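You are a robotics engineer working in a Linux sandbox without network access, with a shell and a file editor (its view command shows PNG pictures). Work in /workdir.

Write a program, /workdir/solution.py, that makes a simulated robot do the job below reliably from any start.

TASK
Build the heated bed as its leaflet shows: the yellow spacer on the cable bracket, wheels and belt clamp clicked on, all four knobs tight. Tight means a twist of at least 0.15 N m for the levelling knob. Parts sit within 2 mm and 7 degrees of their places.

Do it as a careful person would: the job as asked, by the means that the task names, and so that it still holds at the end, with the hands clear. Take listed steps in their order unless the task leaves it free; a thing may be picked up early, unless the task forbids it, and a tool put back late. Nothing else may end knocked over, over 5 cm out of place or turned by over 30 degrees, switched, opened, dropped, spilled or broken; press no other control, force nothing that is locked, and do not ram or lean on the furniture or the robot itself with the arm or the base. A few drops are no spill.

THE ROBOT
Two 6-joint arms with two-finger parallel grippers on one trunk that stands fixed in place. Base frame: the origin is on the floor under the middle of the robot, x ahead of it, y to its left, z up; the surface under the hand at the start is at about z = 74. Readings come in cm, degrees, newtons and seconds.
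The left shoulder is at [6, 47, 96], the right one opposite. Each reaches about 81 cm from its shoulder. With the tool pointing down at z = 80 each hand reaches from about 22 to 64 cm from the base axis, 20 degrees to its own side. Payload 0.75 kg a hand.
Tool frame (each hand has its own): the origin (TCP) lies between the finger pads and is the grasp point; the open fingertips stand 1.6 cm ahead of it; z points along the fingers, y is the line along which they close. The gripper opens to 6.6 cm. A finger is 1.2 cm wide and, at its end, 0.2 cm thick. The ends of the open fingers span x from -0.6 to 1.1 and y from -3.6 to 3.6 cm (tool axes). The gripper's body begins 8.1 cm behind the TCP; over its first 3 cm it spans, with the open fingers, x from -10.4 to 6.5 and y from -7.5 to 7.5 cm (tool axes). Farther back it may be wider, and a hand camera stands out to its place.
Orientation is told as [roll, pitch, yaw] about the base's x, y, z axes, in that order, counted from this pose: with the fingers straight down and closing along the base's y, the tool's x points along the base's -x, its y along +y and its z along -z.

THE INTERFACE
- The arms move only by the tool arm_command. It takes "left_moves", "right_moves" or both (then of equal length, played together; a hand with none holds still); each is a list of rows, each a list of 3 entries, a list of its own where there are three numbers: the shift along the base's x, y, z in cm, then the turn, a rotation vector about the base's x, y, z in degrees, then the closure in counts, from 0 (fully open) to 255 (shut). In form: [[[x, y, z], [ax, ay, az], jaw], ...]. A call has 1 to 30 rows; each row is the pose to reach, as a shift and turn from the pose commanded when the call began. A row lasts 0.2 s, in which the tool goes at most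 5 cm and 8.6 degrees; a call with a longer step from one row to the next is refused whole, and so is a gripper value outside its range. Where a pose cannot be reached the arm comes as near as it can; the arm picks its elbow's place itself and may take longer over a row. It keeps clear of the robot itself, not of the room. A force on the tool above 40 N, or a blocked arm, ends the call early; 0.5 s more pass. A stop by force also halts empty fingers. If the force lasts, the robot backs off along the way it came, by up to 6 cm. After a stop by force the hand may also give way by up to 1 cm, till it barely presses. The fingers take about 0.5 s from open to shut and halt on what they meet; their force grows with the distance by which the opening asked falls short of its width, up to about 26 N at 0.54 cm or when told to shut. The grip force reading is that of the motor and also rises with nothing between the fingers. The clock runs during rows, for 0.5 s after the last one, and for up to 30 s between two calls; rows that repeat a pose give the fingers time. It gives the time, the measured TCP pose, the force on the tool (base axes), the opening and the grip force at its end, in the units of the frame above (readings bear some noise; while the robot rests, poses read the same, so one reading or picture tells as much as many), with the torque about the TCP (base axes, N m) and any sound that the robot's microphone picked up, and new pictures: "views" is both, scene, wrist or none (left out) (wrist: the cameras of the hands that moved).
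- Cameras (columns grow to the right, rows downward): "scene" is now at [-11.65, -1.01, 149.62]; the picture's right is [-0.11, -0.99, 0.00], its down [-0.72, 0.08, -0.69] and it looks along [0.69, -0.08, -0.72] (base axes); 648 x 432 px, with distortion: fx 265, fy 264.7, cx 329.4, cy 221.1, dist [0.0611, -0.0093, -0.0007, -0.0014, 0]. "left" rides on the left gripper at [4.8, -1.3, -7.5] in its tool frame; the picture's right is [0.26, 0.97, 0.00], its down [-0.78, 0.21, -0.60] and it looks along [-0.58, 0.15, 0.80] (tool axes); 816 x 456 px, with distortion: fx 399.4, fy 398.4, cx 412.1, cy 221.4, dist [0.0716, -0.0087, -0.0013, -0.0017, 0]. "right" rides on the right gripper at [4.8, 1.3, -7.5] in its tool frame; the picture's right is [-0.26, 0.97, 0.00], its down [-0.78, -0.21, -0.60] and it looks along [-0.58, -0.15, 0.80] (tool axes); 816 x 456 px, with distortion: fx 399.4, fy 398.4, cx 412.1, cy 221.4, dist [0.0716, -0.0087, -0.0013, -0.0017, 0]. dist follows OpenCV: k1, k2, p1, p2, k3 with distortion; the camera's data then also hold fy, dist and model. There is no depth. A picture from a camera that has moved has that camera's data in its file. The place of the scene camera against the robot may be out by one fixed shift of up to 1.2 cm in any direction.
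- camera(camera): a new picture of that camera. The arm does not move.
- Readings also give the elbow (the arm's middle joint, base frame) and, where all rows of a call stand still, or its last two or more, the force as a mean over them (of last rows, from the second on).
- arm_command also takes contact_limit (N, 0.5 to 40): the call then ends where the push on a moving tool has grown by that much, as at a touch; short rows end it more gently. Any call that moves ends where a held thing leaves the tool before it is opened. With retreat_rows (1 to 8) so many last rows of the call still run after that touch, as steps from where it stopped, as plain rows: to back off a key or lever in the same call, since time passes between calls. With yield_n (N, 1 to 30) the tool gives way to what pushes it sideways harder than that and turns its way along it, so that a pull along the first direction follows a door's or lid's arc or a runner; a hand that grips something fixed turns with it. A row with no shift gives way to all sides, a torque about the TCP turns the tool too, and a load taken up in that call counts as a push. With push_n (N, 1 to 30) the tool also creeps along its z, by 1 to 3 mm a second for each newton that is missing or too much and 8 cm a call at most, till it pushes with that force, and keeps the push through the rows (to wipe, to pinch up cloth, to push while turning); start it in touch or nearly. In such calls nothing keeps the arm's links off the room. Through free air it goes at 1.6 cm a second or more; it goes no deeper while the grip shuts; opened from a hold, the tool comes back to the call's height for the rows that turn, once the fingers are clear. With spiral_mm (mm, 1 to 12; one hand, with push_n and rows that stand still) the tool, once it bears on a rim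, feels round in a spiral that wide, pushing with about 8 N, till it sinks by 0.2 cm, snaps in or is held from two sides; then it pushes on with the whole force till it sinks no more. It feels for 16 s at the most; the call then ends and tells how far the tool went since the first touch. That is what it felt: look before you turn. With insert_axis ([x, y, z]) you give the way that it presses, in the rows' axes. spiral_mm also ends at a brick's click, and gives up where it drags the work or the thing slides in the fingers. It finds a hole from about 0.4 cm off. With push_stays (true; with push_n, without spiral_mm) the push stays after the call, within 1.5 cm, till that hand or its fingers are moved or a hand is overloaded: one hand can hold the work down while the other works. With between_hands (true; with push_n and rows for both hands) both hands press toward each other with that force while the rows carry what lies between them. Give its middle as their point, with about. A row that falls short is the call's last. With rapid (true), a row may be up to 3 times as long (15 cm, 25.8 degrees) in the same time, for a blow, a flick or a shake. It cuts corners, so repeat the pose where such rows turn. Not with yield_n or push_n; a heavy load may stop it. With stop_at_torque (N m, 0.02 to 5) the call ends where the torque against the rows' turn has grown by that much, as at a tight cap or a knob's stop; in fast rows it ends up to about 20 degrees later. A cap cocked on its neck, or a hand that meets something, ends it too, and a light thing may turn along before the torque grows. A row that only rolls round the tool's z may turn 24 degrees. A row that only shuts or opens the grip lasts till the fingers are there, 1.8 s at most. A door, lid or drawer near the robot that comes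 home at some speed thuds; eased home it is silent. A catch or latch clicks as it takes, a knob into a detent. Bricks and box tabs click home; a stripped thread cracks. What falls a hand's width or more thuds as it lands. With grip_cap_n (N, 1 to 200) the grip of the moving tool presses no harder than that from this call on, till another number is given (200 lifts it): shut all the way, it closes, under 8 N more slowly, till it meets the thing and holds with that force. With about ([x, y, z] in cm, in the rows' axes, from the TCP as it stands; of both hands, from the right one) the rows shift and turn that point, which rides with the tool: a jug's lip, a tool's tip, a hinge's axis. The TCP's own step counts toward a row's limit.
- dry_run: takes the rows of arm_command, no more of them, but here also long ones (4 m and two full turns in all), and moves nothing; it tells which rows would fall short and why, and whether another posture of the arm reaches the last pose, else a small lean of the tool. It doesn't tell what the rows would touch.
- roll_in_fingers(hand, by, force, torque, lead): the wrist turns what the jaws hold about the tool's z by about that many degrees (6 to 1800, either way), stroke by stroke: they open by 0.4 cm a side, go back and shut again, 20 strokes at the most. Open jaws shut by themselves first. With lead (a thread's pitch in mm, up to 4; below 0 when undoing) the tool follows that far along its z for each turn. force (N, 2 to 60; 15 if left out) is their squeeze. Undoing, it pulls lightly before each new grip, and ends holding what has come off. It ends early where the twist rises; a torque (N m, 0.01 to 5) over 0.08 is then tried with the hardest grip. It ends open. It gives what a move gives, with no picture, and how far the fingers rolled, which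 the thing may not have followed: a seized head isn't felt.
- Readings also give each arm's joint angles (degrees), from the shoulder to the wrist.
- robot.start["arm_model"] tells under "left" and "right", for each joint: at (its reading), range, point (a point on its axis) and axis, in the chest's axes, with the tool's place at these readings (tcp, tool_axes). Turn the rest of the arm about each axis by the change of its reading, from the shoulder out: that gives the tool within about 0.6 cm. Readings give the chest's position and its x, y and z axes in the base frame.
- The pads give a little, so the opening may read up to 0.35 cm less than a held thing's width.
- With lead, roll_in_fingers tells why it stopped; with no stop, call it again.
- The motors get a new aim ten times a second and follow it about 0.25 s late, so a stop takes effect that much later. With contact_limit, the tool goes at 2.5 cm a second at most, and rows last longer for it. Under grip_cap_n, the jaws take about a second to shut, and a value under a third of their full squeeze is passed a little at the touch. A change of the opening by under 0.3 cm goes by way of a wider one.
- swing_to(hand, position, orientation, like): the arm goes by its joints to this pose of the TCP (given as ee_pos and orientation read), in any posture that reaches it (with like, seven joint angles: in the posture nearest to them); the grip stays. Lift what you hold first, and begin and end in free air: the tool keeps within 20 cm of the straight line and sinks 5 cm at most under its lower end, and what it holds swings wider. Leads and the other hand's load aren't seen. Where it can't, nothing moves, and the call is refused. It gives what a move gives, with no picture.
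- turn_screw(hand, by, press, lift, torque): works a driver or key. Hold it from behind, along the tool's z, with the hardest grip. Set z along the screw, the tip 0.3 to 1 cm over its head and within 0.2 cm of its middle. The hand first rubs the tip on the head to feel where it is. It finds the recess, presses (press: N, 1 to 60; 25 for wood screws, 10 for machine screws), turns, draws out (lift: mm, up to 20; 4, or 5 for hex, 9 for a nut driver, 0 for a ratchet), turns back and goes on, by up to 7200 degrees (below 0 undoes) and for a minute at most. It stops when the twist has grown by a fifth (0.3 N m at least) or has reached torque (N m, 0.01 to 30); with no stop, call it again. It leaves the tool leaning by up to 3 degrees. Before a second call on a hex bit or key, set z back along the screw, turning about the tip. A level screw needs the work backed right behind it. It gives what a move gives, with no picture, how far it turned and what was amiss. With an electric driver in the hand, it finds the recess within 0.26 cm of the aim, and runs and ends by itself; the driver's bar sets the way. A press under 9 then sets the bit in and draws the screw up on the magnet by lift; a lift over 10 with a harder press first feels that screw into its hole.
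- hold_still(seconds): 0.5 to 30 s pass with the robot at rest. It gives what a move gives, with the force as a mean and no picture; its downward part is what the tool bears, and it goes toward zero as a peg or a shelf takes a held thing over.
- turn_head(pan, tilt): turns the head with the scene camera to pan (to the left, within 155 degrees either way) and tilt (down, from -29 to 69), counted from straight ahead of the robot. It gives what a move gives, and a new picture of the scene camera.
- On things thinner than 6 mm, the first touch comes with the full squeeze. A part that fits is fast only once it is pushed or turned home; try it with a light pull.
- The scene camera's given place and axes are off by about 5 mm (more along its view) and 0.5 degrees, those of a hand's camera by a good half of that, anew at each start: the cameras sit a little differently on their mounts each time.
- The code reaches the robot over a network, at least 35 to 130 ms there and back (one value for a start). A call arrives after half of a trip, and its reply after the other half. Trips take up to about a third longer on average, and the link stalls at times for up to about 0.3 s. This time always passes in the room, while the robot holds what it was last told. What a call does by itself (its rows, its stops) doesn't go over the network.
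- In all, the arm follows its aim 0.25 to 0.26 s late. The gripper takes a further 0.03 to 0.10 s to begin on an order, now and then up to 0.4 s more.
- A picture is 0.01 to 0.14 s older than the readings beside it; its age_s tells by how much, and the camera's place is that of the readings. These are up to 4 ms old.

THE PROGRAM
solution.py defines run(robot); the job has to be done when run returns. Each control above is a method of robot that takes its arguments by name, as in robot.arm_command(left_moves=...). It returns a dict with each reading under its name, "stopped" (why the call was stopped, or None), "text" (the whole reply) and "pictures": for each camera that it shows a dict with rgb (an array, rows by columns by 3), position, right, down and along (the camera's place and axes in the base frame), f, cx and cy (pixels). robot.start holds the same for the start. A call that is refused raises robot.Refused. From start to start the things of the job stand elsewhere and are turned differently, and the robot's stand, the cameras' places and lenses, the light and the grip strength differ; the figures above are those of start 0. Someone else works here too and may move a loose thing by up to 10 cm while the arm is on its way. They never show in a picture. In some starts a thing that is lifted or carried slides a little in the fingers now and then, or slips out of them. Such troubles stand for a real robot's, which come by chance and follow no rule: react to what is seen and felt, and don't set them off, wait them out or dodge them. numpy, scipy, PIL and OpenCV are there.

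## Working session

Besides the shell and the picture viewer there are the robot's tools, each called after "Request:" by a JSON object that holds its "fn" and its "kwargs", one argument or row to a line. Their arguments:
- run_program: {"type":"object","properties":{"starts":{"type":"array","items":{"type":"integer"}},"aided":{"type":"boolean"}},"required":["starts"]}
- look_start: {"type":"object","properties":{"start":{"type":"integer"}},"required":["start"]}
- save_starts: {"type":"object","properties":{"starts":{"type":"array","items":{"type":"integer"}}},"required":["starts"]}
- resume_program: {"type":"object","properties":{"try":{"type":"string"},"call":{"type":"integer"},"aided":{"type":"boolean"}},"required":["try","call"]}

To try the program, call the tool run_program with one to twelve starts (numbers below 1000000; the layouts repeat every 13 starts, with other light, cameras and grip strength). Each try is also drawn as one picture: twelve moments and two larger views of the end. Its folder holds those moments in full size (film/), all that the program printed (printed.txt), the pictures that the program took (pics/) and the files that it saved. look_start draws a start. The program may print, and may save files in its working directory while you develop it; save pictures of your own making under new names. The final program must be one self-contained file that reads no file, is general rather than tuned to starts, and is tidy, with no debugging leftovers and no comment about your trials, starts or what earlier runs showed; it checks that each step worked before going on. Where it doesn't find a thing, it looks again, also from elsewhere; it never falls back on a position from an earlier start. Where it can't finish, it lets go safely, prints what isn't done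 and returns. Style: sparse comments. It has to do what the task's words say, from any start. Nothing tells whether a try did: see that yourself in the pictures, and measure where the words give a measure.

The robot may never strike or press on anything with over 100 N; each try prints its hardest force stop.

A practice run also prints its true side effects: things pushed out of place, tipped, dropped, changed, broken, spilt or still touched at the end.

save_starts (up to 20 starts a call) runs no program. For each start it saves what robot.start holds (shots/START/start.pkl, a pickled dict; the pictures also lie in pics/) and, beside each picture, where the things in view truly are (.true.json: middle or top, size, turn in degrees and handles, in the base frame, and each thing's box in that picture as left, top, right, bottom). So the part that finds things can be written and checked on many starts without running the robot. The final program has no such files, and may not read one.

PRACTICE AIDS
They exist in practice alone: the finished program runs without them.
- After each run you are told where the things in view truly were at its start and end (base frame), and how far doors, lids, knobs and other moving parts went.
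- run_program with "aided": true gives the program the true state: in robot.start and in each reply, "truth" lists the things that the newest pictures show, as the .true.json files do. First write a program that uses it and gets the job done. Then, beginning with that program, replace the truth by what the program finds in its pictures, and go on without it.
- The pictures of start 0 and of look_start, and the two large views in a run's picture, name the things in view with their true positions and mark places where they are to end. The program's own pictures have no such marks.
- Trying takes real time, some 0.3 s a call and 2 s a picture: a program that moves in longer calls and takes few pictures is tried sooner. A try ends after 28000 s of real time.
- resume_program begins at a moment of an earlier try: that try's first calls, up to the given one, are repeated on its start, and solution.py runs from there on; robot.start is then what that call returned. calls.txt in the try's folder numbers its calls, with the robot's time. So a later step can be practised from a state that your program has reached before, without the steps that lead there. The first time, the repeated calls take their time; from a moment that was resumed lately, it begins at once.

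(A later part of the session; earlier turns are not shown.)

```bash
cd /workdir && cat src/s8_job.py
```

```text
# ---------------------------------------------------------------- looking

class Surveyor:
    """Knows where the things are."""

    POSTURES = ((0, 0, 32), (0, -18, 24), (0, 20, 22), (-75, 0, 28), (-150, 15, 24), (75, 0, 28), (150, 15, 24),
                (110, 5, 30), (35, -10, 28), (-35, 10, 26), (-110, 5, 30))
    TOURS = ((0, [(26, 4), (58, 6), (62, 24), (46, 30), (29, 27)]),
             (0, [(28, 38), (46, 40), (62, 36), (56, 16), (42, 10), (28, 14)]),
             (70, [(26, 8), (28, 30), (44, 32), (62, 28), (60, 8), (44, 8)]))

    def __init__(self, robot):
        self.link = Link(robot)
        self.arms = Arm(self.link, "left"), Arm(self.link, "right")
        self.steps = leaflet_steps()
        self.seats = [seat for step in self.steps for seat in step]
        self.bed = self.chart = self.active = self.head = None
        self.loose, self.lost = [], True
        self.setbacks, self.chance = 0, np.random.default_rng(0)

    def things(self, *left_out):
        waiting = [seat.part for seat in self.seats if seat.part and not seat.fast]
        return [thing for thing in [self.bed, *self.loose, *waiting] if thing not in left_out]

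    def screens(self, thing):
        return [(other.shape, other.T, 0.1) for other in self.things(thing)
                if self.bed in (other, thing) or norm(other.middle - thing.middle) < other.kind.radius + 9]

    def room(self, *left_out):
        return Room(np.maximum(relief(self.things(*left_out)), self.chart.heights))

    def nearer(self, point):
        return self.arms[int(point[1] < 0)]

    def park(self, arm):
        T = arm.posed(np.array([27.0, -52.0 * arm.side, 96.0]))
        if norm((arm.tool - T)[:3, 3]) > 5:
            arm.travel(T)

    def use(self, arm):
        if self.active not in (None, arm):
            self.park(self.active)
        self.active = arm

    def overview(self):
        for arm in sorted(self.arms, key=lambda arm: arm is not self.active):
            self.park(arm)
        self.active = None
        return View(self.link.call("turn_head", pan=0, tilt=50)["pictures"]["scene"], self.head)

    def view_from(self, arm, point, distance=32, roll=0, lean=-20):
        T = arm.viewing(point, distance, roll, lean)
        if T is None or T[2, 3] < CRUISE or Room(self.chart.heights).space(apply(T, gripper_points(0, OPEN))) < 3:
            return None
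        self.use(arm)
        arm.travel(T)
        return arm.look()

    # ------------------------------------------------------------ following things

    def refit(self, view, thing, radius, angle, tilt=0.4, rise=0.1):
        """The thing's pose in the view, given that it is within about the radius and the angle of where it was."""
        others, T = self.screens(thing), thing.T
        distance = norm(view.eye - T[:3, 3]) if thing.kind else view.eye[2] - T[2, 3]
        blur = float(np.clip(round(radius * 40 / distance), 1.5, 4))
        middle = pose(thing.kind.middle if thing.kind else (0, 0, 0))
        step = min(8.0, 3 * blur * distance / 400 / np.radians(norm(np.vstack(thing.shape.corners), axis=1).max()))
        turns = sorted(np.arange(-int(angle / step), int(angle / step) + 1) * step, key=abs)
        starts = [T @ middle @ flat(0, 0, 0, a) @ inv(middle) for a in turns]
        prior = belief([radius, radius, rise], [tilt, tilt, max(angle, 0.3)])
        return search(view, thing.shape, starts, grid(radius, max(radius / 20, 0.04)), blur, prior, None, others)

    def track_bed(self, view, radius, angle):
        """The bed's pose as this view has it, with the view's own small errors."""
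        for radius, angle in ((radius, angle), (2.5, 8)):
            found = self.refit(view, self.bed, radius, angle, tilt=0.25)
            say('  bed', difference(found.T, self.bed.T), round(found.match, 2), found.count)
            if found.match >= 0.4 and found.count >= 15:
                self.bed.T = flat(*found.T[:2, 3], TABLE, yaw_of(found.T))
                return found.T
        raise Trouble("the plate is not where it was seen")

    def track(self, view, thing, radius, angle):
        tilted = thing.kind is CARRIAGE
        angle = min(angle, thing.kind.period / 2)
        found = self.refit(view, thing, radius, angle, tilt=3 if tilted else 0.5, rise=0.5 if tilted else 0.02)
        say('  track', thing.kind.name, difference(found.T, thing.T), round(found.match, 2), found.count)
        if found.match < 0.5 or found.count < 25:
            raise Trouble(f"the {thing.kind.name} is not where it was seen")
        yaw = yaw_of(found.T if thing.kind.period else thing.T)
        thing.T = found.T if tilted else flat(*found.T[:2, 3], thing.T[2, 3], yaw)

    def track_load(self, arm, view, radius):
        """Updates how the load sits in the fingers."""
        thing, axes = arm.load, arm.tool[:3, :3]
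        if not arm.holding:
            raise Trouble(f"the {thing.kind.name} has slipped out")
        view.screens = [(shape, T, -0.03) for shape, T, _ in view.screens]
        guess = arm.tool @ arm.held
        prior = belief([0.3, 0.15, 0.1], [2, 4, 5 if thing.kind is KNOB else 1.5], axes)
        lever = np.eye(6)
        lever[:3, 3:] = np.radians(np.cross(np.eye(3), guess[:3, :3] @ arm.pinch.point).T)
        found = search(view, thing.shape, [guess], grid(radius, 0.04, axes.T[:2]), 1.5, lever.T @ prior @ lever, guess)
        view.screens = [(shape, T, arm.doubt) for shape, T, _ in view.screens]
        say('  load', difference(inv(arm.tool) @ found.T, arm.held), round(found.match, 2), found.count)
        if found.match >= 0.4:
            arm.held, thing.T = inv(arm.tool) @ found.T, found.T

    # ------------------------------------------------------------ finding things

    def calibrate(self):
        """Finds the plate, and learns the errors of both arms from how their cameras see it."""
        scene = self.overview()
        found = plate_in_scene(scene)
        T = by_connector(scene, found.T) if found.count else None
        if T is None:
            raise Trouble("the plate was not found")
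        self.bed, sights = Thing(None, flat(*T[:2, 3], TABLE, yaw_of(T)), PLATE), []
        self.chart = Chart(scene, self.bed)
        for arm in self.arms:
            count, arm.doubt = 0, 0.5
            for roll, lean, distance in self.POSTURES:
                view = self.view_from(arm, self.bed.T[:3, 3], distance, roll, lean) if count < 7 else None
                if view is None:
                    continue
                found = fit_plate(view, arm.tool, self.bed.T, (9, 4, 3, 2)[min(count, 3)])
                if found.match >= 0.42:
                    sights.append(sight_of(arm, view, found))
                    self.bed.T, errors = solve_calibration(self.arms, sights, self.bed.T)
                    count += 1
                say(' calib', arm.name, roll, lean, round(found.match, 2), found.count)
            say(' calibration', count, arm.calibration, errors.round(1) if count else '')
            if count < 5 or np.sum(errors > 5) > 1:
                raise Trouble(f"the {self.active.name} hand's views of the plate disagree")
            arm.doubt = 0.12
        found = fit(scene, PLATE, self.bed.T, belief([3, 3, 0.01], [0.01, 0.01, 3]), spans=(6, 5, 4, 4))
        self.head = self.bed.T @ inv(found.T) @ scene.camera

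    def find_bed(self):
        scene = self.overview()
        found = plate_in_scene(scene)
        if not found.count:
            raise Trouble("the plate was not found")
        before = self.bed.T
        T = flat(*found.T[:2, 3], TABLE, yaw_of(before) + wrap(yaw_of(found.T) - yaw_of(before), 90))
        if norm(difference(T, before) / [1, 1, 1, 3, 3, 3]) > 1.5:
            turned = by_connector(scene, T)
            self.bed.T = T if turned is None else turned
        self.chart = Chart(scene, self.bed)
        arm = next(arm for arm in (self.nearer(T[:3, 3]), *self.arms) if not arm.load)
        view = self.view_from(arm, self.bed.T[:3, 3], 28)
        if view is None:
            raise Trouble("the plate is out of the hands' sight")
        self.track_bed(view, 1.5, 4)

    def find_carriage(self):
        for T in carriage_guesses(self.chart.view, self.chart.area & ~footprint(self.bed)):
            view = self.view_from(self.nearer(T[:3, 3]), T[:3, 3], 30)
            fits = [self.refit(view, Thing(CARRIAGE, T @ flat(0, 0, 0, yaw)), 2.5, 8, 6, 1) for yaw in (0, 90) if view]
            say(' carriage?', T[:3, 3], [(round(f.match, 2), f.count) for f in fits])
            for found in fits:
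                if found.match > 0.5 and found.count > 120:
                    self.loose.append(Thing(CARRIAGE, found.T))
                    return

    def sightings(self, view, kind):
        """The parts of this kind that the view shows on the table or on the bed, each with how well it matches."""
        floors = np.maximum(cv2.medianBlur(relief([self.bed]), 5), TABLE)
        for pixel, size in patches(view, kind):
            for z in TABLE + np.array([DECK + CARRIAGE_TOP, PLATE_TOP, 0]):
                middle = view.cast(pixel, z + kind.middle[2])
                if on_map(floors, middle) > z - 0.1 and (z < TABLE + 1 or self.steps[2][0].fast):
                    break
            thing = Thing(kind, pose(middle - kind.middle))
            expected = cv2.contourArea(cv2.convexHull(np.float32(view.project(apply(thing.T, kind.corners)))))
            if norm(middle - view.eye) < 55 and on_map(self.chart.area, middle) and 0.25 < size / expected < 2:
                found = self.refit(view, thing, 1.0, kind.period / 2)
                thing.T = flat(*found.T[:2, 3], z, yaw_of(found.T))
                share = colour_share(view, thing, self.screens(thing)) if kind.shape.colour else 1
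                if found.count >= 35 and found.match * min(1, share / 0.8) > 0.57:
                    yield found.match, thing

    def survey(self):
        """Finds all the loose parts anew, from more sides as long as some are missing."""
        first = self.nearer(np.mean([thing.middle for thing in self.loose], axis=0)) if self.loose else self.arms[0]
        self.loose, seen = [], []
        wanted = {kind: sum(seat.kind is kind and not seat.part for seat in self.seats) for kind in KINDS}
        if wanted.pop(CARRIAGE):
            self.find_carriage()
        self.chart.explain(self.things())

        def best(kind, least):
            chosen = []
            for match, thing in sorted(seen, key=lambda item: -item[0]):
                if thing.kind is kind and match > least and all(norm(thing.middle - c.middle) > 1.4 for c in chosen):
                    chosen.append(thing)
            return chosen[:wanted[kind]]

        stops = [(arm, (x, -y * arm.side, TABLE), roll) for roll, points in self.TOURS
                 for arm in sorted(self.arms, key=lambda arm: arm is not first) for x, y in points]
        for k, (arm, point, roll) in enumerate(stops):
            missing = [kind for kind in wanted if len(best(kind, 0.7 if k < 10 else 0.62)) < wanted[kind]]
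            view = self.view_from(arm, point, roll=roll) if missing else None
            for kind in missing if view else []:
                seen += self.sightings(view, kind)
        self.loose += [thing for kind in wanted for thing in best(kind, 0)]
        self.chart.explain(self.things())
        say('SURVEY', ' '.join(f'{t.kind.name[:3]}{t.middle[:2].round(1)}' for t in self.loose), 'missing', [k.name for k in missing])


# ---------------------------------------------------------------- handling

class Handler(Surveyor):
    """Takes things from place to place."""

    def rate(self, arm, tool, points, room, slack=0.0):
        """The cost of a tool pose, or None where it is out of reach or hits something."""
        if not (arm.reaches(tool, REACH - 0.3 + slack) and arm.reaches(shifted(tool, 6 * UP), REACH + 0.4 + slack)):
            return None
        points = apply(tool, points) + slack * UP
        space = room.space(points) if points[-600:, 2].min() > TABLE + 1 else 0
        q = arm.solve(tool)
        strain = np.interp(stretch(arm.side, tool), (57, 58.2, 60), (0, 3, 30))
        return (3 - space) ** 2 * 5 + abs(q[5]) / 25 + abs(q[3]) / 10 + strain if space else None

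    def grips(self, thing, leans, room, any_way=False):
        """The possible ways to take the thing, cheapest first: with its first pinch and squarely, or in any way."""
        grips, pinches = [], thing.kind.pinches
        skews = (0, 12, -12, 24, -24, 36, -36) if any_way and len(pinches) > 1 else (0,)
        for pinch, skew in itertools.product(pinches if any_way else pinches[:1], skews):
            points = gripper_points(pinch.width, pinch.opening(skew))
            for arm, lean, facing in itertools.product(self.arms, leans, pinch.headings):
                grip = Grip(arm, thing, pinch, facing, lean, skew)
                cost = self.rate(arm, grip.tool, points, room)
                if cost is not None:
                    grip.cost += cost + 3 * pinches.index(pinch) + self.setbacks * self.chance.uniform(0, 10)
                    grips.append(grip)
        return sorted(grips, key=lambda grip: grip.cost)

    def ends(self, arm, pinch, hold, places, room, slack=0.0):
        """The first of the places, given as (cost, place), that suit this hold; the best comes first."""
        points = gripper_points(pinch.width, pinch.width + 1.1)
        rated = ((cost, self.rate(arm, place @ hold, points, room, slack), place) for cost, place in places
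                 if stretch(arm.side, place @ hold) < REACH + 1)
        fitting = itertools.islice(((a + b, place) for a, b, place in rated if b is not None), 80)
        return sorted(fitting, key=lambda item: item[0])

    def places_at(self, seat):
        return [(0, self.bed.T @ T) for T in seat.turns()]

    def cleared(self, arm, tool):
        if tool[0, 3] > 36:
            return True
        self.use(arm)
        return arm.allowed(tool)

    def direct(self, thing, seat, room):
        """The grips that bring the thing to the seat, cheapest first."""
        grips, ends = [], {}
        for grip in self.grips(thing, range(-seat.kind.lean, seat.kind.lean + 1, 5), room):
            key = (grip.arm, grip.lean) if seat.kind.period <= 30 else grip
            if key not in ends:
                ends[key] = self.ends(grip.arm, grip.pinch, grip.hold, self.places_at(seat), room)
            if ends[key]:
                grip.cost += ends[key][0][0]
                grips.append(grip)
        return sorted(grips, key=lambda grip: grip.cost)

    def free_places(self, thing, keep_out, bound_for=None):
        """Where the thing could be set down, best first, as (cost, place).

        Bound for one of some arms, given with a cost each, it has to come within its reach and may stand on the plate.
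        """
        heights, kind = relief(self.things(thing)), thing.kind
        floors = [(0.0, 0, self.chart.bare * (heights == 0))]
        if kind is CARRIAGE:
            floors.append((REST_TOP, 6, self.chart.low * (heights == 0)))
        elif bound_for:
            plate = grown(footprint(self.bed), 1.0 * (kind is KNOB))
            floors.append((PLATE_TOP, 15 if kind is WHEEL else 3, plate * (heights < TABLE + PLATE_TOP + 0.01)))
        middle = kind.middle * [1, 1, 0]
        outline = map_points(0)[footprint(Thing(kind, pose((40, 0, 1) - middle))) > 0] - (40, 0, 0)
        outline, places = outline[np.linspace(0, len(outline) - 1, 150).astype(int)], []
        for level, extra, floor in floors:
            depth, every = depth_in(floor * (keep_out == 0)), 3 if level == PLATE_TOP else 6
            spots = map_points(TABLE + level)[::every, ::every][depth[::every, ::every] > 1.2]
            reach = [(norm((spots - shoulder(arm.side))[:, :2], axis=1), cost)
                     for arm, cost in (bound_for or dict.fromkeys(self.arms, 0)).items()]
            costs = np.min([cost + np.maximum(far - 54, 0) + 1e3 * (far > 58.5) for far, cost in reach], axis=0)
            costs += extra + np.maximum(30 - spots[:, 0], 0) + 0.15 * norm(spots - thing.middle, axis=1)
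            usable = (costs < 1e3) & (spots[:, 0] > 25.5)
            spots, costs = spots[usable], costs[usable]
            for yaw in range(0, 360, 30 if kind is KNOB else 15):
                clear = on_map(depth, spots[:, None] + outline @ rot_z(yaw).T).min(axis=1)
                rated = costs + 4 * np.maximum(3 - clear, 0)
                places += [(rated[k], spots[k], yaw) for k in np.flatnonzero(clear > 0.7)]
        places.sort(key=lambda item: item[0])
        return [(cost, flat(*spot, yaw) @ pose(-middle)) for cost, spot, yaw in places[:8000]]

    def move_aside(self, things, keep_out=0, seat=None):
        """Takes one of the things to a free place, from which it can get to the seat if one is given.

        Returns whether there was a way.
        """
        plans, bound_for = [], None
        if seat:
            there = Thing(seat.kind, self.bed.T @ seat.T)
            bound_for = {grip.arm: grip.cost for grip in self.direct(there, seat, self.room())[::-1]}
        for thing in things:
            room, places, tried = self.room(thing), self.free_places(thing, keep_out, bound_for), []
            for grip in self.grips(thing, range(0, 26 if thing.kind is CARRIAGE else 51, 5), room, any_way=True)[:150]:
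                key = grip.arm, grip.pinch, grip.lean
                if key not in tried and len(tried) < 6 and self.cleared(grip.arm, grip.tool):
                    tried.append(key)
                    ends = self.ends(grip.arm, grip.pinch, grip.hold, places, room)
                    plans += [(grip.cost + cost, grip, place, room) for cost, place in ends[:40:2]]
        checked = []
        for cost, grip, place, room in sorted(plans, key=lambda plan: plan[0])[:60]:
            onward = [onward.cost for onward in self.direct(Thing(seat.kind, place), seat, room)] if seat else [0]
            if onward and self.cleared(grip.arm, place @ grip.hold):
                checked.append((cost + onward[0], grip, place))
            if len(checked) == (6 if seat else 1):
                break
        if checked:
            cost, grip, place = min(checked, key=lambda plan: plan[0])
            say('ASIDE', grip.thing.kind.name, grip.arm.name, 'lean', grip.lean, 'skew', grip.skew, 'w', grip.pinch.width, grip.thing.middle, '->', place[:3, 3], round(cost), 't', self.link.reply['t'])
            self.pick(grip)
            self.put(grip.arm, place, grip.skew)
        return bool(checked)

    def set_down(self, arm):
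        thing = arm.load
        for _, place in self.ends(arm, arm.pinch, inv(arm.held), self.free_places(thing, 0), self.room(thing)):
            if self.cleared(arm, place @ inv(arm.held)):
                return self.put(arm, place)
        raise Trouble(f"there is no room for the {thing.kind.name}")

    # ------------------------------------------------------------ taking and leaving

    @staticmethod
    def backed_off(tool, distance):
        back = tool @ pose((0, 0, -distance))
        return shifted(back, max(0.0, 0.9 * distance - (back - tool)[2, 3]) * UP)

    def close_on(self, grip):
        arm, pinch = grip.arm, grip.pinch
        arm.set_jaw(pinch.opening(grip.skew))
        tip = np.array([pinch.pad, 0, FINGERTIP])
        arm.settle(grip.tool, tip, [0.2, 0.2, 0.15, 2, 2, 2])
        arm.grip(0)
        say('  gripped', arm.width, 'tips', apply(arm.tool, tip) - apply(grip.thing.T, pinch.point))
        if not max(-0.45, -pinch.width / 2) < arm.width + 0.12 - pinch.width < 0.45 + abs(grip.skew) / 25:
            raise Trouble(f"the fingers missed the {grip.thing.kind.name}")

    def take(self, grip):
        arm, thing = grip.arm, grip.thing
        self.use(arm)
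        arm.set_jaw(OPEN)
        for distance, radius in ((9.0, 2.0), (4.5, 1.2))[thing.kind is not CARRIAGE:]:
            arm.travel(self.backed_off(grip.tool, distance))
            self.track(arm.look(), thing, radius, 15)
        self.close_on(grip)

    def pick(self, grip):
        arm, thing = grip.arm, grip.thing
        self.take(grip)
        arm.load, arm.held, arm.pinch = thing, inv(arm.tool) @ thing.T, grip.pinch
        arm.held[1, 3] -= apply(arm.held, grip.pinch.point)[1]
        arm.lift(3.0)

    def release(self, arm):
        """Lets go, and looks at the place from above."""
        kind, tool = arm.load.kind, arm.tool
        arm.load.T, arm.load = tool @ arm.held, None
        arm.grip(min(OPEN, arm.width + 1.1))
        arm.lift(kind.height + 0.6)
        arm.set_jaw(OPEN)
        arm.move(self.backed_off(tool, 4.5))
        return arm.look()

    def put(self, arm, place, skew=0):
        thing, tool = arm.load, place @ inv(arm.held)
        arm.travel(shifted(tool, 3.5 * UP))
        self.track_load(arm, arm.look(), 0.5)
        tool = place @ inv(arm.held)
        arm.settle(shifted(tool, 0.35 * UP), arm.held[:3, 3], [0.3, 0.3, 0.15, 2, 2, 6], tries=3)
        self.lower(arm, place if place[2, 3] < TABLE + 1 else shifted(place, -REST_TOP * UP), 0.7, 0.15)
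        view = self.release(arm)
        thing.T = flat(*thing.T[:2, 3], place[2, 3], yaw_of(thing.T))
        if thing.kind is not CARRIAGE:
            self.track(view, thing, 1.2, 15 + abs(skew))

    @staticmethod
    def lower(arm, place, most, step):
        """Lets the load down, by the most at a time, till it has got to the place or bears lightly on something."""
        gap = (arm.tool @ arm.held - place)[2, 3]
        for _ in range(5):
            depth = min(max(gap, 0) + 0.3, most)
            arm.push(-depth * UP, step)
            before, gap = gap, (arm.tool @ arm.held - place)[2, 3]
            say('  lowered', difference(arm.tool @ arm.held, place), arm.read('force'))
            if gap < 0.1 or before - gap < 0.3 * depth:
                break

    def watch(self, arm, slide, radius, angle):
        """Looks at the load and the bed. Returns the bed's pose, and whether the hand could stay where it was."""
        view = arm.look()
        self.track_load(arm, view, slide)
        seen = len(edges_in(view, self.bed.shape, self.bed.T, self.screens(self.bed))[0]) >= 50
        if not seen:
            here = arm.tool
            arm.travel(shifted(here, 9.0 * unit(here[:3, 0] * [1, 1, 0]) + max(0.0, CRUISE - here[2, 3]) * UP))
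            view = arm.look()
        return self.track_bed(view, radius, angle), seen

    def mate(self, arm, seat):
        """Brings the load over its peg and down until it has entered; returns its place."""
        thing, kind = arm.load, seat.kind
        ends = self.ends(arm, arm.pinch, inv(arm.held), self.places_at(seat), self.room(thing), 0.5)
        place = next((place for _, place in ends if self.cleared(arm, place @ inv(arm.held))), None)
        if place is None:
            raise Trouble(f"{seat.name} cannot be reached with this grip")
        home = inv(self.bed.T) @ place

        def tool_at(bed, height):
            return shifted(bed @ home, height * UP) @ inv(arm.held)

        arm.travel(tool_at(self.bed.T, seat.entry + 3.5))
        bed, stayed = self.watch(arm, 0.5, 0.8, 3)
        tolerance = [0.07, 0.07, 0.2, 2.5, 2.5, {CARRIAGE: 0.3, BRACKET: 1.0, CLAMP: 1.5}.get(kind, 6.0)]
        trim = aimed = None
        for attempt, offset in enumerate([(0, 0)] * 4 + [*circle((0, 0), 0.12, 5), *circle((0, 0), 0.22, 7)]):
            hover = shifted(tool_at(bed, seat.entry + 0.45), (*offset, 0))
            if not stayed:
                arm.move(shifted(hover, 3.0 * UP))
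            landed = stayed and attempt > 0
            trim = trim + arm.solve(aimed) - arm.solve(hover) if landed else trim
            trim, aimed = arm.settle(hover, arm.held[:3, 3], tolerance, trim=trim, landed=landed), hover
            if attempt or not stayed:
                arm.land(hover, trim, 0, sink=1.05, rise=2.45)
                off = difference(arm.tool @ arm.held, bed @ home)
                say('  peck', attempt, off, arm.read('force'), 'IN' if off[2] < seat.entry - 0.3 else 'BLOCKED')
                if off[2] < seat.entry - 0.3:
                    return bed @ home
                arm.land(hover, trim, 0)
            bed, stayed = self.watch(arm, 0.15, *((0.4, 1.5) if attempt or not stayed else (0.15, 0.5)))
        raise Trouble(f"{seat.name} would not go on")
```

```bash
cd /workdir && cat src/s9_job.py
```

```text
# ---------------------------------------------------------------- the job

class Job(Handler):
    EASY_REACH, FULL_REACH = 57.2, 58.4
    STROKE_END, TIP_CLEARANCE = 150.0, 0.75

    # ------------------------------------------------------------ bringing the plate within reach

    def stretches(self, poses):
        """How far from a shoulder the work still to do lies, for plates at these rows of x, y and yaw."""
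        needs = [(complex(*seat.T[:2, 3]), self.arms, 0) for seat in self.steps[-1] if not seat.fast]
        needs += [(0, [self.nearer(thing.middle)], 0.6) for thing in self.loose if thing.kind is CARRIAGE]
        middles, turns = poses[:, :2] @ [1, 1j], np.exp(1j * np.radians(poses[:, 2]))
        return np.array([np.min([abs(middles + point * turns - complex(*shoulder(arm.side)[:2])) for arm in arms], axis=0)
                         - allowance for point, arms, allowance in needs])

    def bed_in_reach(self):
        return self.stretches(np.array([[*self.bed.T[:2, 3], yaw_of(self.bed.T)]])).max() < self.FULL_REACH

    def plan_pull(self):
        """The best pull on a screw, as (cost, grip, shift, the area swept, the parts in the way)."""
        shifts, pulls, plans = grid(10, 0.5)[:, :2], [], []
        for seat in self.steps[-1]:
            if not seat.part:
                ends = trailed(self.bed.T, seat.T[:2, 3], shifts)
                far = self.stretches(ends)
                cost = (np.maximum(far - self.EASY_REACH, 0) + 15 * np.maximum(far - self.FULL_REACH + 0.5, 0)).sum(axis=0)
                cost += 0.15 * norm(shifts, axis=1) + 0.05 * np.abs(ends[:, 2] - yaw_of(self.bed.T))
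                pulls += [(cost[k] + max(0, 37 - ends[k, 0]), seat, shifts[k]) for k in np.argsort(cost)[:250]
                          if norm(shifts[k]) > 0.9]
        slab, room = Shape(), self.room(self.bed)
        slab.solid(PLATE.corners[0])
        allowed = grown(self.chart.maybe_bare, 0.4) | grown(footprint(self.bed), 0.6)
        parts = {thing: grown(footprint(thing), 0.6) for thing in self.loose}
        grips = {seat: self.grips(Thing(SCREW, self.bed.T @ flat(*seat.T[:2, 3], 0)), (0, 10, 20), room)
                 for seat in self.steps[-1]}
        for cost, seat, shift in sorted(pulls, key=lambda pull: pull[0]):
            if plans and cost > min(plan[0] for plan in plans):
                break
            stages = trailed(self.bed.T, seat.T[:2, 3], np.outer([0.33, 0.66, 1], shift))
            swept = footprint(*[Thing(None, flat(x, y, TABLE, yaw), slab) for x, y, yaw in stages])
            grip = next((grip for grip in grips[seat]
                         if grip.arm.reaches(shifted(grip.tool, (*shift, 0)), REACH - 1)), None)
            if grip and np.sum(swept > allowed) < 20:
                in_way = [thing for thing, area in parts.items() if np.any(area & swept)]
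                plans.append((cost + 0.1 * grip.cost + 2.5 * len(in_way), grip, shift, swept, in_way))
        if not plans:
            raise Trouble("the plate cannot be brought within reach")
        return min(plans, key=lambda plan: plan[0])

    def pull_bed(self):
        cost, grip, shift, swept, in_way = self.plan_pull()
        say('PULL', grip.arm.name, grip.lean, grip.thing.T[:2, 3], shift, round(cost, 1), [t.kind.name for t in in_way], 'bed', self.bed.T[:2, 3], round(yaw_of(self.bed.T), 1), 't', self.link.reply['t'])
        if in_way:
            if not self.move_aside(in_way[:1], grown(swept, 3.0)) and not self.move_aside(in_way[:1], swept):
                raise Trouble(f"the {in_way[0].kind.name} is in the plate's way")
            self.lost = in_way[0].kind is CARRIAGE
            return
        arm, screw = grip.arm, inv(self.bed.T) @ grip.thing.T
        self.use(arm)
        arm.set_jaw(OPEN)
        arm.travel(self.backed_off(grip.tool, 6.0))
        self.track_bed(arm.look(), 0.8, 3)
        grip.thing.T = self.bed.T @ screw
        self.close_on(grip)
        start = arm.tool
        target = shifted(start, (*shift, 0))
        arm.move(target, step=0.7, free=False)
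        for _ in range(2):
            short = (target - arm.tool)[:3, 3] * [1, 1, 0]
            say('  short', short, arm.read('force'))
            if 0.4 < norm(short) < 3:
                arm.push(short, 0.4)
        x, y, yaw = trailed(self.bed.T, screw[:2, 3], (arm.tool - start)[None, :2, 3])[0]
        self.bed.T = flat(x, y, TABLE, yaw)
        arm.move(arm.tool, free=False)
        arm.grip(OPEN)
        arm.lift(3.0)
        view = self.view_from(arm, self.bed.T[:3, 3], 26)
        self.track_bed(view or arm.look(), 2.5, 10)

    # ------------------------------------------------------------ mounting

    def inspect(self, seat, view):
        """How high the seat's part stands over its place in the view; it has to be on its peg."""
        thing = seat.part
        yaw = yaw_of(inv(self.bed.T) @ thing.T)
        if seat.kind.period > 30:
            yaw -= wrap(yaw, seat.kind.period)
        bed = self.track_bed(view, 0.8, 5)
        place = bed @ seat.T @ flat(0, 0, 0, yaw)
        thing.T = shifted(place, max(0.0, 0.45 - seat.turned / 5000) * (seat.kind is KNOB) * UP)
        found = self.refit(view, thing, 0.3, 15 if seat.kind is KNOB else 3, 1, 0.3)
        off = difference(found.T, place)
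        say(' SEAT', seat.name, off, round(found.match, 2), found.count, 't', self.link.reply['t'])
        if found.match < 0.4 or norm(off[:2]) > 0.25 or abs(off[5]) > 5 + 20 * (seat.kind is KNOB) or off[2] > 0.75:
            seat.part = None
            raise Trouble(f"{seat.name} does not sit in its place")
        thing.T = self.bed.T @ seat.T @ flat(0, 0, max(off[2], 0), yaw + off[5])
        return off[2]

    def fasten(self, seat):
        """From now on the seat's part counts with the bed."""
        yaw = yaw_of(inv(self.bed.T) @ seat.part.T)
        if seat.kind in (CARRIAGE, CLAMP):
            yaw -= wrap(yaw, 180)
        self.bed.shape = self.bed.shape.joined(seat.kind.shape, seat.T @ flat(0, 0, 0, yaw))
        seat.fast, self.setbacks = True, 0

    def click(self, arm, seat, place, snaps):
        """Presses the load until it snaps home."""
        self.lower(arm, place, 2.0, 0.4)
        touch = joints(arm.side, arm.aim)
        for force in (5, 10, 15):
            if self.link.snaps == snaps:
                arm.press(touch, force)
                say('  pressed', force, difference(arm.tool @ arm.held, place), self.link.snaps - snaps)
        if self.link.snaps == snaps:
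            raise Trouble(f"{seat.name} would not click")
        arm.send([touch])

    def hand_over(self, arm, seat):
        self.loose.remove(arm.load)
        seat.part, seat.turned = arm.load, 0.0
        seat.part.T = arm.tool @ arm.held

    def mount(self, grip, seat):
        arm = grip.arm
        say('MOUNT', seat.name, arm.name, 'lean', grip.lean, grip.thing.middle, round(grip.cost), 't', self.link.reply['t'])
        self.pick(grip)
        snaps = self.link.snaps
        if seat.kind in (WHEEL, CLAMP):
            try:
                self.click(arm, seat, self.mate(arm, seat), snaps)
            finally:
                if self.link.snaps > snaps:
                    self.hand_over(arm, seat)
                    self.fasten(seat)
            self.track_bed(self.release(arm), 0.8, 5)
        elif seat.kind is KNOB:
            self.mate(arm, seat)
            self.hand_over(arm, seat)
            arm.load = None
            self.stroke(arm, seat, 90)
            arm.grip(OPEN)
            arm.steady()
            self.tighten(arm, seat)
        else:
            self.lower(arm, self.mate(arm, seat), 2.0, 0.4)
            self.hand_over(arm, seat)
            if self.inspect(seat, self.release(arm)) > 0.45:
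                seat.part = None
                raise Trouble(f"{seat.name} has not gone all the way down")
            self.fasten(seat)

    # ------------------------------------------------------------ tightening

    def stroke(self, arm, seat, angle):
        """Turns the knob by the angle, or till it is tight, which it tells."""
        def twist():
            return abs(arm.read("wrist_torque")[2]) - np.median(seat.idle_twists)

        end = min(self.STROKE_END, arm.side * arm.motors()[5] + angle)
        while (left := end - arm.side * arm.motors()[5]) > 5:
            step, most = (20, 300) if seat.turned < 1350 else (10, 100) if seat.turned < 1800 else (3, 36)
            before = arm.motors()[5]
            stopped = arm.roll(min(left, most), step, stop_at_torque=0.09)
            seat.turned += arm.side * (arm.motors()[5] - before)
            say('  turned', round(seat.turned), stopped, 'Tz', arm.read('wrist_torque')[2], 'tips', apply(arm.tool, (0, 0, FINGERTIP)) - (self.bed.T @ seat.T)[:3, 3], arm.width)
            if not stopped and (seat.turned < 1200 or twist() < 0.11):
                seat.idle_twists.append(abs(arm.read("wrist_torque")[2]))
                continue
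            twists = [0.0]
            while len(twists) < 9 and min(twists[-2:]) < 0.22:
                arm.roll(1.5, 1.5)
                twists.append(twist())
            say('   twist', np.array(twists), 'idle', round(np.median(seat.idle_twists), 2))
            if np.mean(twists[-2:]) > 0.16:
                arm.roll(-2, 2)
                return True
        return False

    def tighten(self, arm, seat):
        """Screws down the knob that is on its screw, with open fingers over it or around it."""
        trim, tips, stalls = None, np.array([0, 0, FINGERTIP]), 0
        for _ in range(14):
            arm.roll(-self.STROKE_END - arm.side * arm.motors()[5], 23)
            self.inspect(seat, arm.look())
            q = arm.solve(arm.posed((self.bed.T @ seat.T)[:3, 3] + (self.TIP_CLEARANCE + FINGERTIP) * UP))
            q[5] = -self.STROKE_END * arm.side
            T = arm.tool_at(q)
            if arm.correction(T, tips, np.array([0.25, 0.25, 0.3, 2.5, 2.5, 10]))[0] > 1:
                trim = arm.settle(T, tips, [0.17, 0.17, 0.22, 2, 2, 10], trim=trim)
                arm.steady()
            arm.grip(0)
            if abs(arm.width + 0.12 - KNOB.pinches[0].width) > 0.45:
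                raise Trouble(f"the fingers missed {seat.name}")
            tight = self.stroke(arm, seat, 360)
            arm.grip(OPEN)
            if tight:
                arm.lift(3.0)
                stalls += 1
                if self.inspect(seat, arm.look()) < (0.28 if stalls < 3 else 0.36):
                    return self.fasten(seat)
        raise Trouble(f"{seat.name} does not take to its thread")

    def resume_tightening(self, seat):
        point = (self.bed.T @ seat.T)[:3, 3]
        arm = min(self.arms, key=lambda arm: norm(point - shoulder(arm.side)))
        self.use(arm)
        arm.set_jaw(OPEN)
        arm.travel(arm.posed(point + 6.0 * UP))
        self.tighten(arm, seat)

    # ------------------------------------------------------------ the order of work

    def uncover(self, covered):
        carriage = [thing for thing in self.loose if thing.kind is CARRIAGE]
        if not self.move_aside(carriage, grown(footprint(*covered), 3.0) if covered else footprint(*carriage)):
            raise Trouble("the carriage may lie on a part, and there is no room for it")
        self.lost = True

    def clear_round(self, things):
        for thing in things:
            near = [other for other in self.loose if other is not thing
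                    and norm(other.middle - thing.middle) < other.kind.radius + 8]
            if self.move_aside(near, grown(footprint(thing), 8.0)):
                return True
        return False

    def fill(self, seat):
        """Mounts a part in the seat, or makes one move that has to come before that."""
        things = [thing for thing in self.loose if thing.kind is seat.kind]
        carriage = footprint(*[thing for thing in self.loose if thing.kind is CARRIAGE and seat.kind is not CARRIAGE])
        free = [thing for thing in things if not np.any(footprint(thing) & carriage)]
        grips = [grip for thing in free for grip in self.direct(thing, seat, self.room(thing))]
        for grip in sorted(grips, key=lambda grip: grip.cost)[:40]:
            if self.cleared(grip.arm, grip.tool):
                return self.mount(grip, seat)
        if not free and carriage.any():
            return self.uncover(things)
        if not (self.move_aside(free, seat=seat) or self.clear_round(free)):
            raise Trouble(f"the {seat.kind.name} cannot be taken" if free else f"no {seat.kind.name} was found")

    def advance(self):
        """Does the next thing that the leaflet asks for; of a step's seats, the farthest comes first."""
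        seats = next([seat for seat in step if not seat.fast] for step in self.steps if not all(s.fast for s in step))
        begun = [seat for seat in seats if seat.part]
        if begun:
            self.resume_tightening(begun[0])
        elif not self.bed_in_reach():
            self.pull_bed()
        else:
            self.fill(max(seats, key=lambda seat: min(norm((self.bed.T @ seat.T)[:3, 3] - shoulder(s)) for s in (1, -1))))

    def free_hand(self, arm):
        """Gets the hand up and away from the work; it keeps what it holds firmly."""
        if not (arm.holding and arm.load in self.loose):
            arm.load = None
            arm.grip(min(OPEN, arm.width + 1.5))
        if arm.tool[2, 3] < CRUISE:
            arm.lift(CRUISE - arm.tool[2, 3])
        if not arm.load:
            arm.set_jaw(OPEN)

    def take_stock(self):
        if self.active:
            self.free_hand(self.active)
        if self.head is None:
            self.calibrate()
            self.chart = Chart(self.overview(), self.bed)
        else:
            self.find_bed()
        for arm in self.arms:
            if arm.load:
                self.chart.explain(self.things(arm.load))
                self.use(arm)
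                self.set_down(arm)
                self.chart = Chart(self.overview(), self.bed)
        for seat in self.seats:
            if not seat.fast and seat.kind is not KNOB:
                seat.part = None
            elif not seat.fast and seat.part:
                seat.part.T = self.bed.T @ seat.T
        self.survey()
        for seat, thing in itertools.product(self.steps[-1], self.loose.copy()):
            if thing.kind is KNOB and not seat.part and norm((thing.T - self.bed.T @ seat.T)[:3, 3]) < 0.8:
                self.loose.remove(thing)
                seat.part = thing

    def build(self):
        for _ in range(120):
            if all(seat.fast for seat in self.seats) or self.setbacks > 7:
                break
            try:
                if self.lost:
                    self.take_stock()
                    self.lost = False
                self.advance()
            except Trouble as trouble:
                print(f"Trouble: {trouble}")
                say('TROUBLE', trouble, 't', self.link.reply['t'])
                self.lost, self.setbacks = True, self.setbacks + 1

    def finish(self):
        """Puts down what a hand still holds and takes both hands away."""
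        for arm in sorted(self.arms, key=lambda arm: arm is not self.active):
            try:
                self.free_hand(arm)
                if arm.load:
                    self.set_down(arm)
                self.park(arm)
            except Trouble as trouble:
                print(f"Trouble: {trouble}")


def run(robot):
    job = Job(robot)
    try:
        job.build()
    finally:
        job.finish()
    missing = [seat.name for seat in job.seats if not seat.fast]
    print("Not done: " + ", ".join(missing) if missing else "The bed is built.")
```

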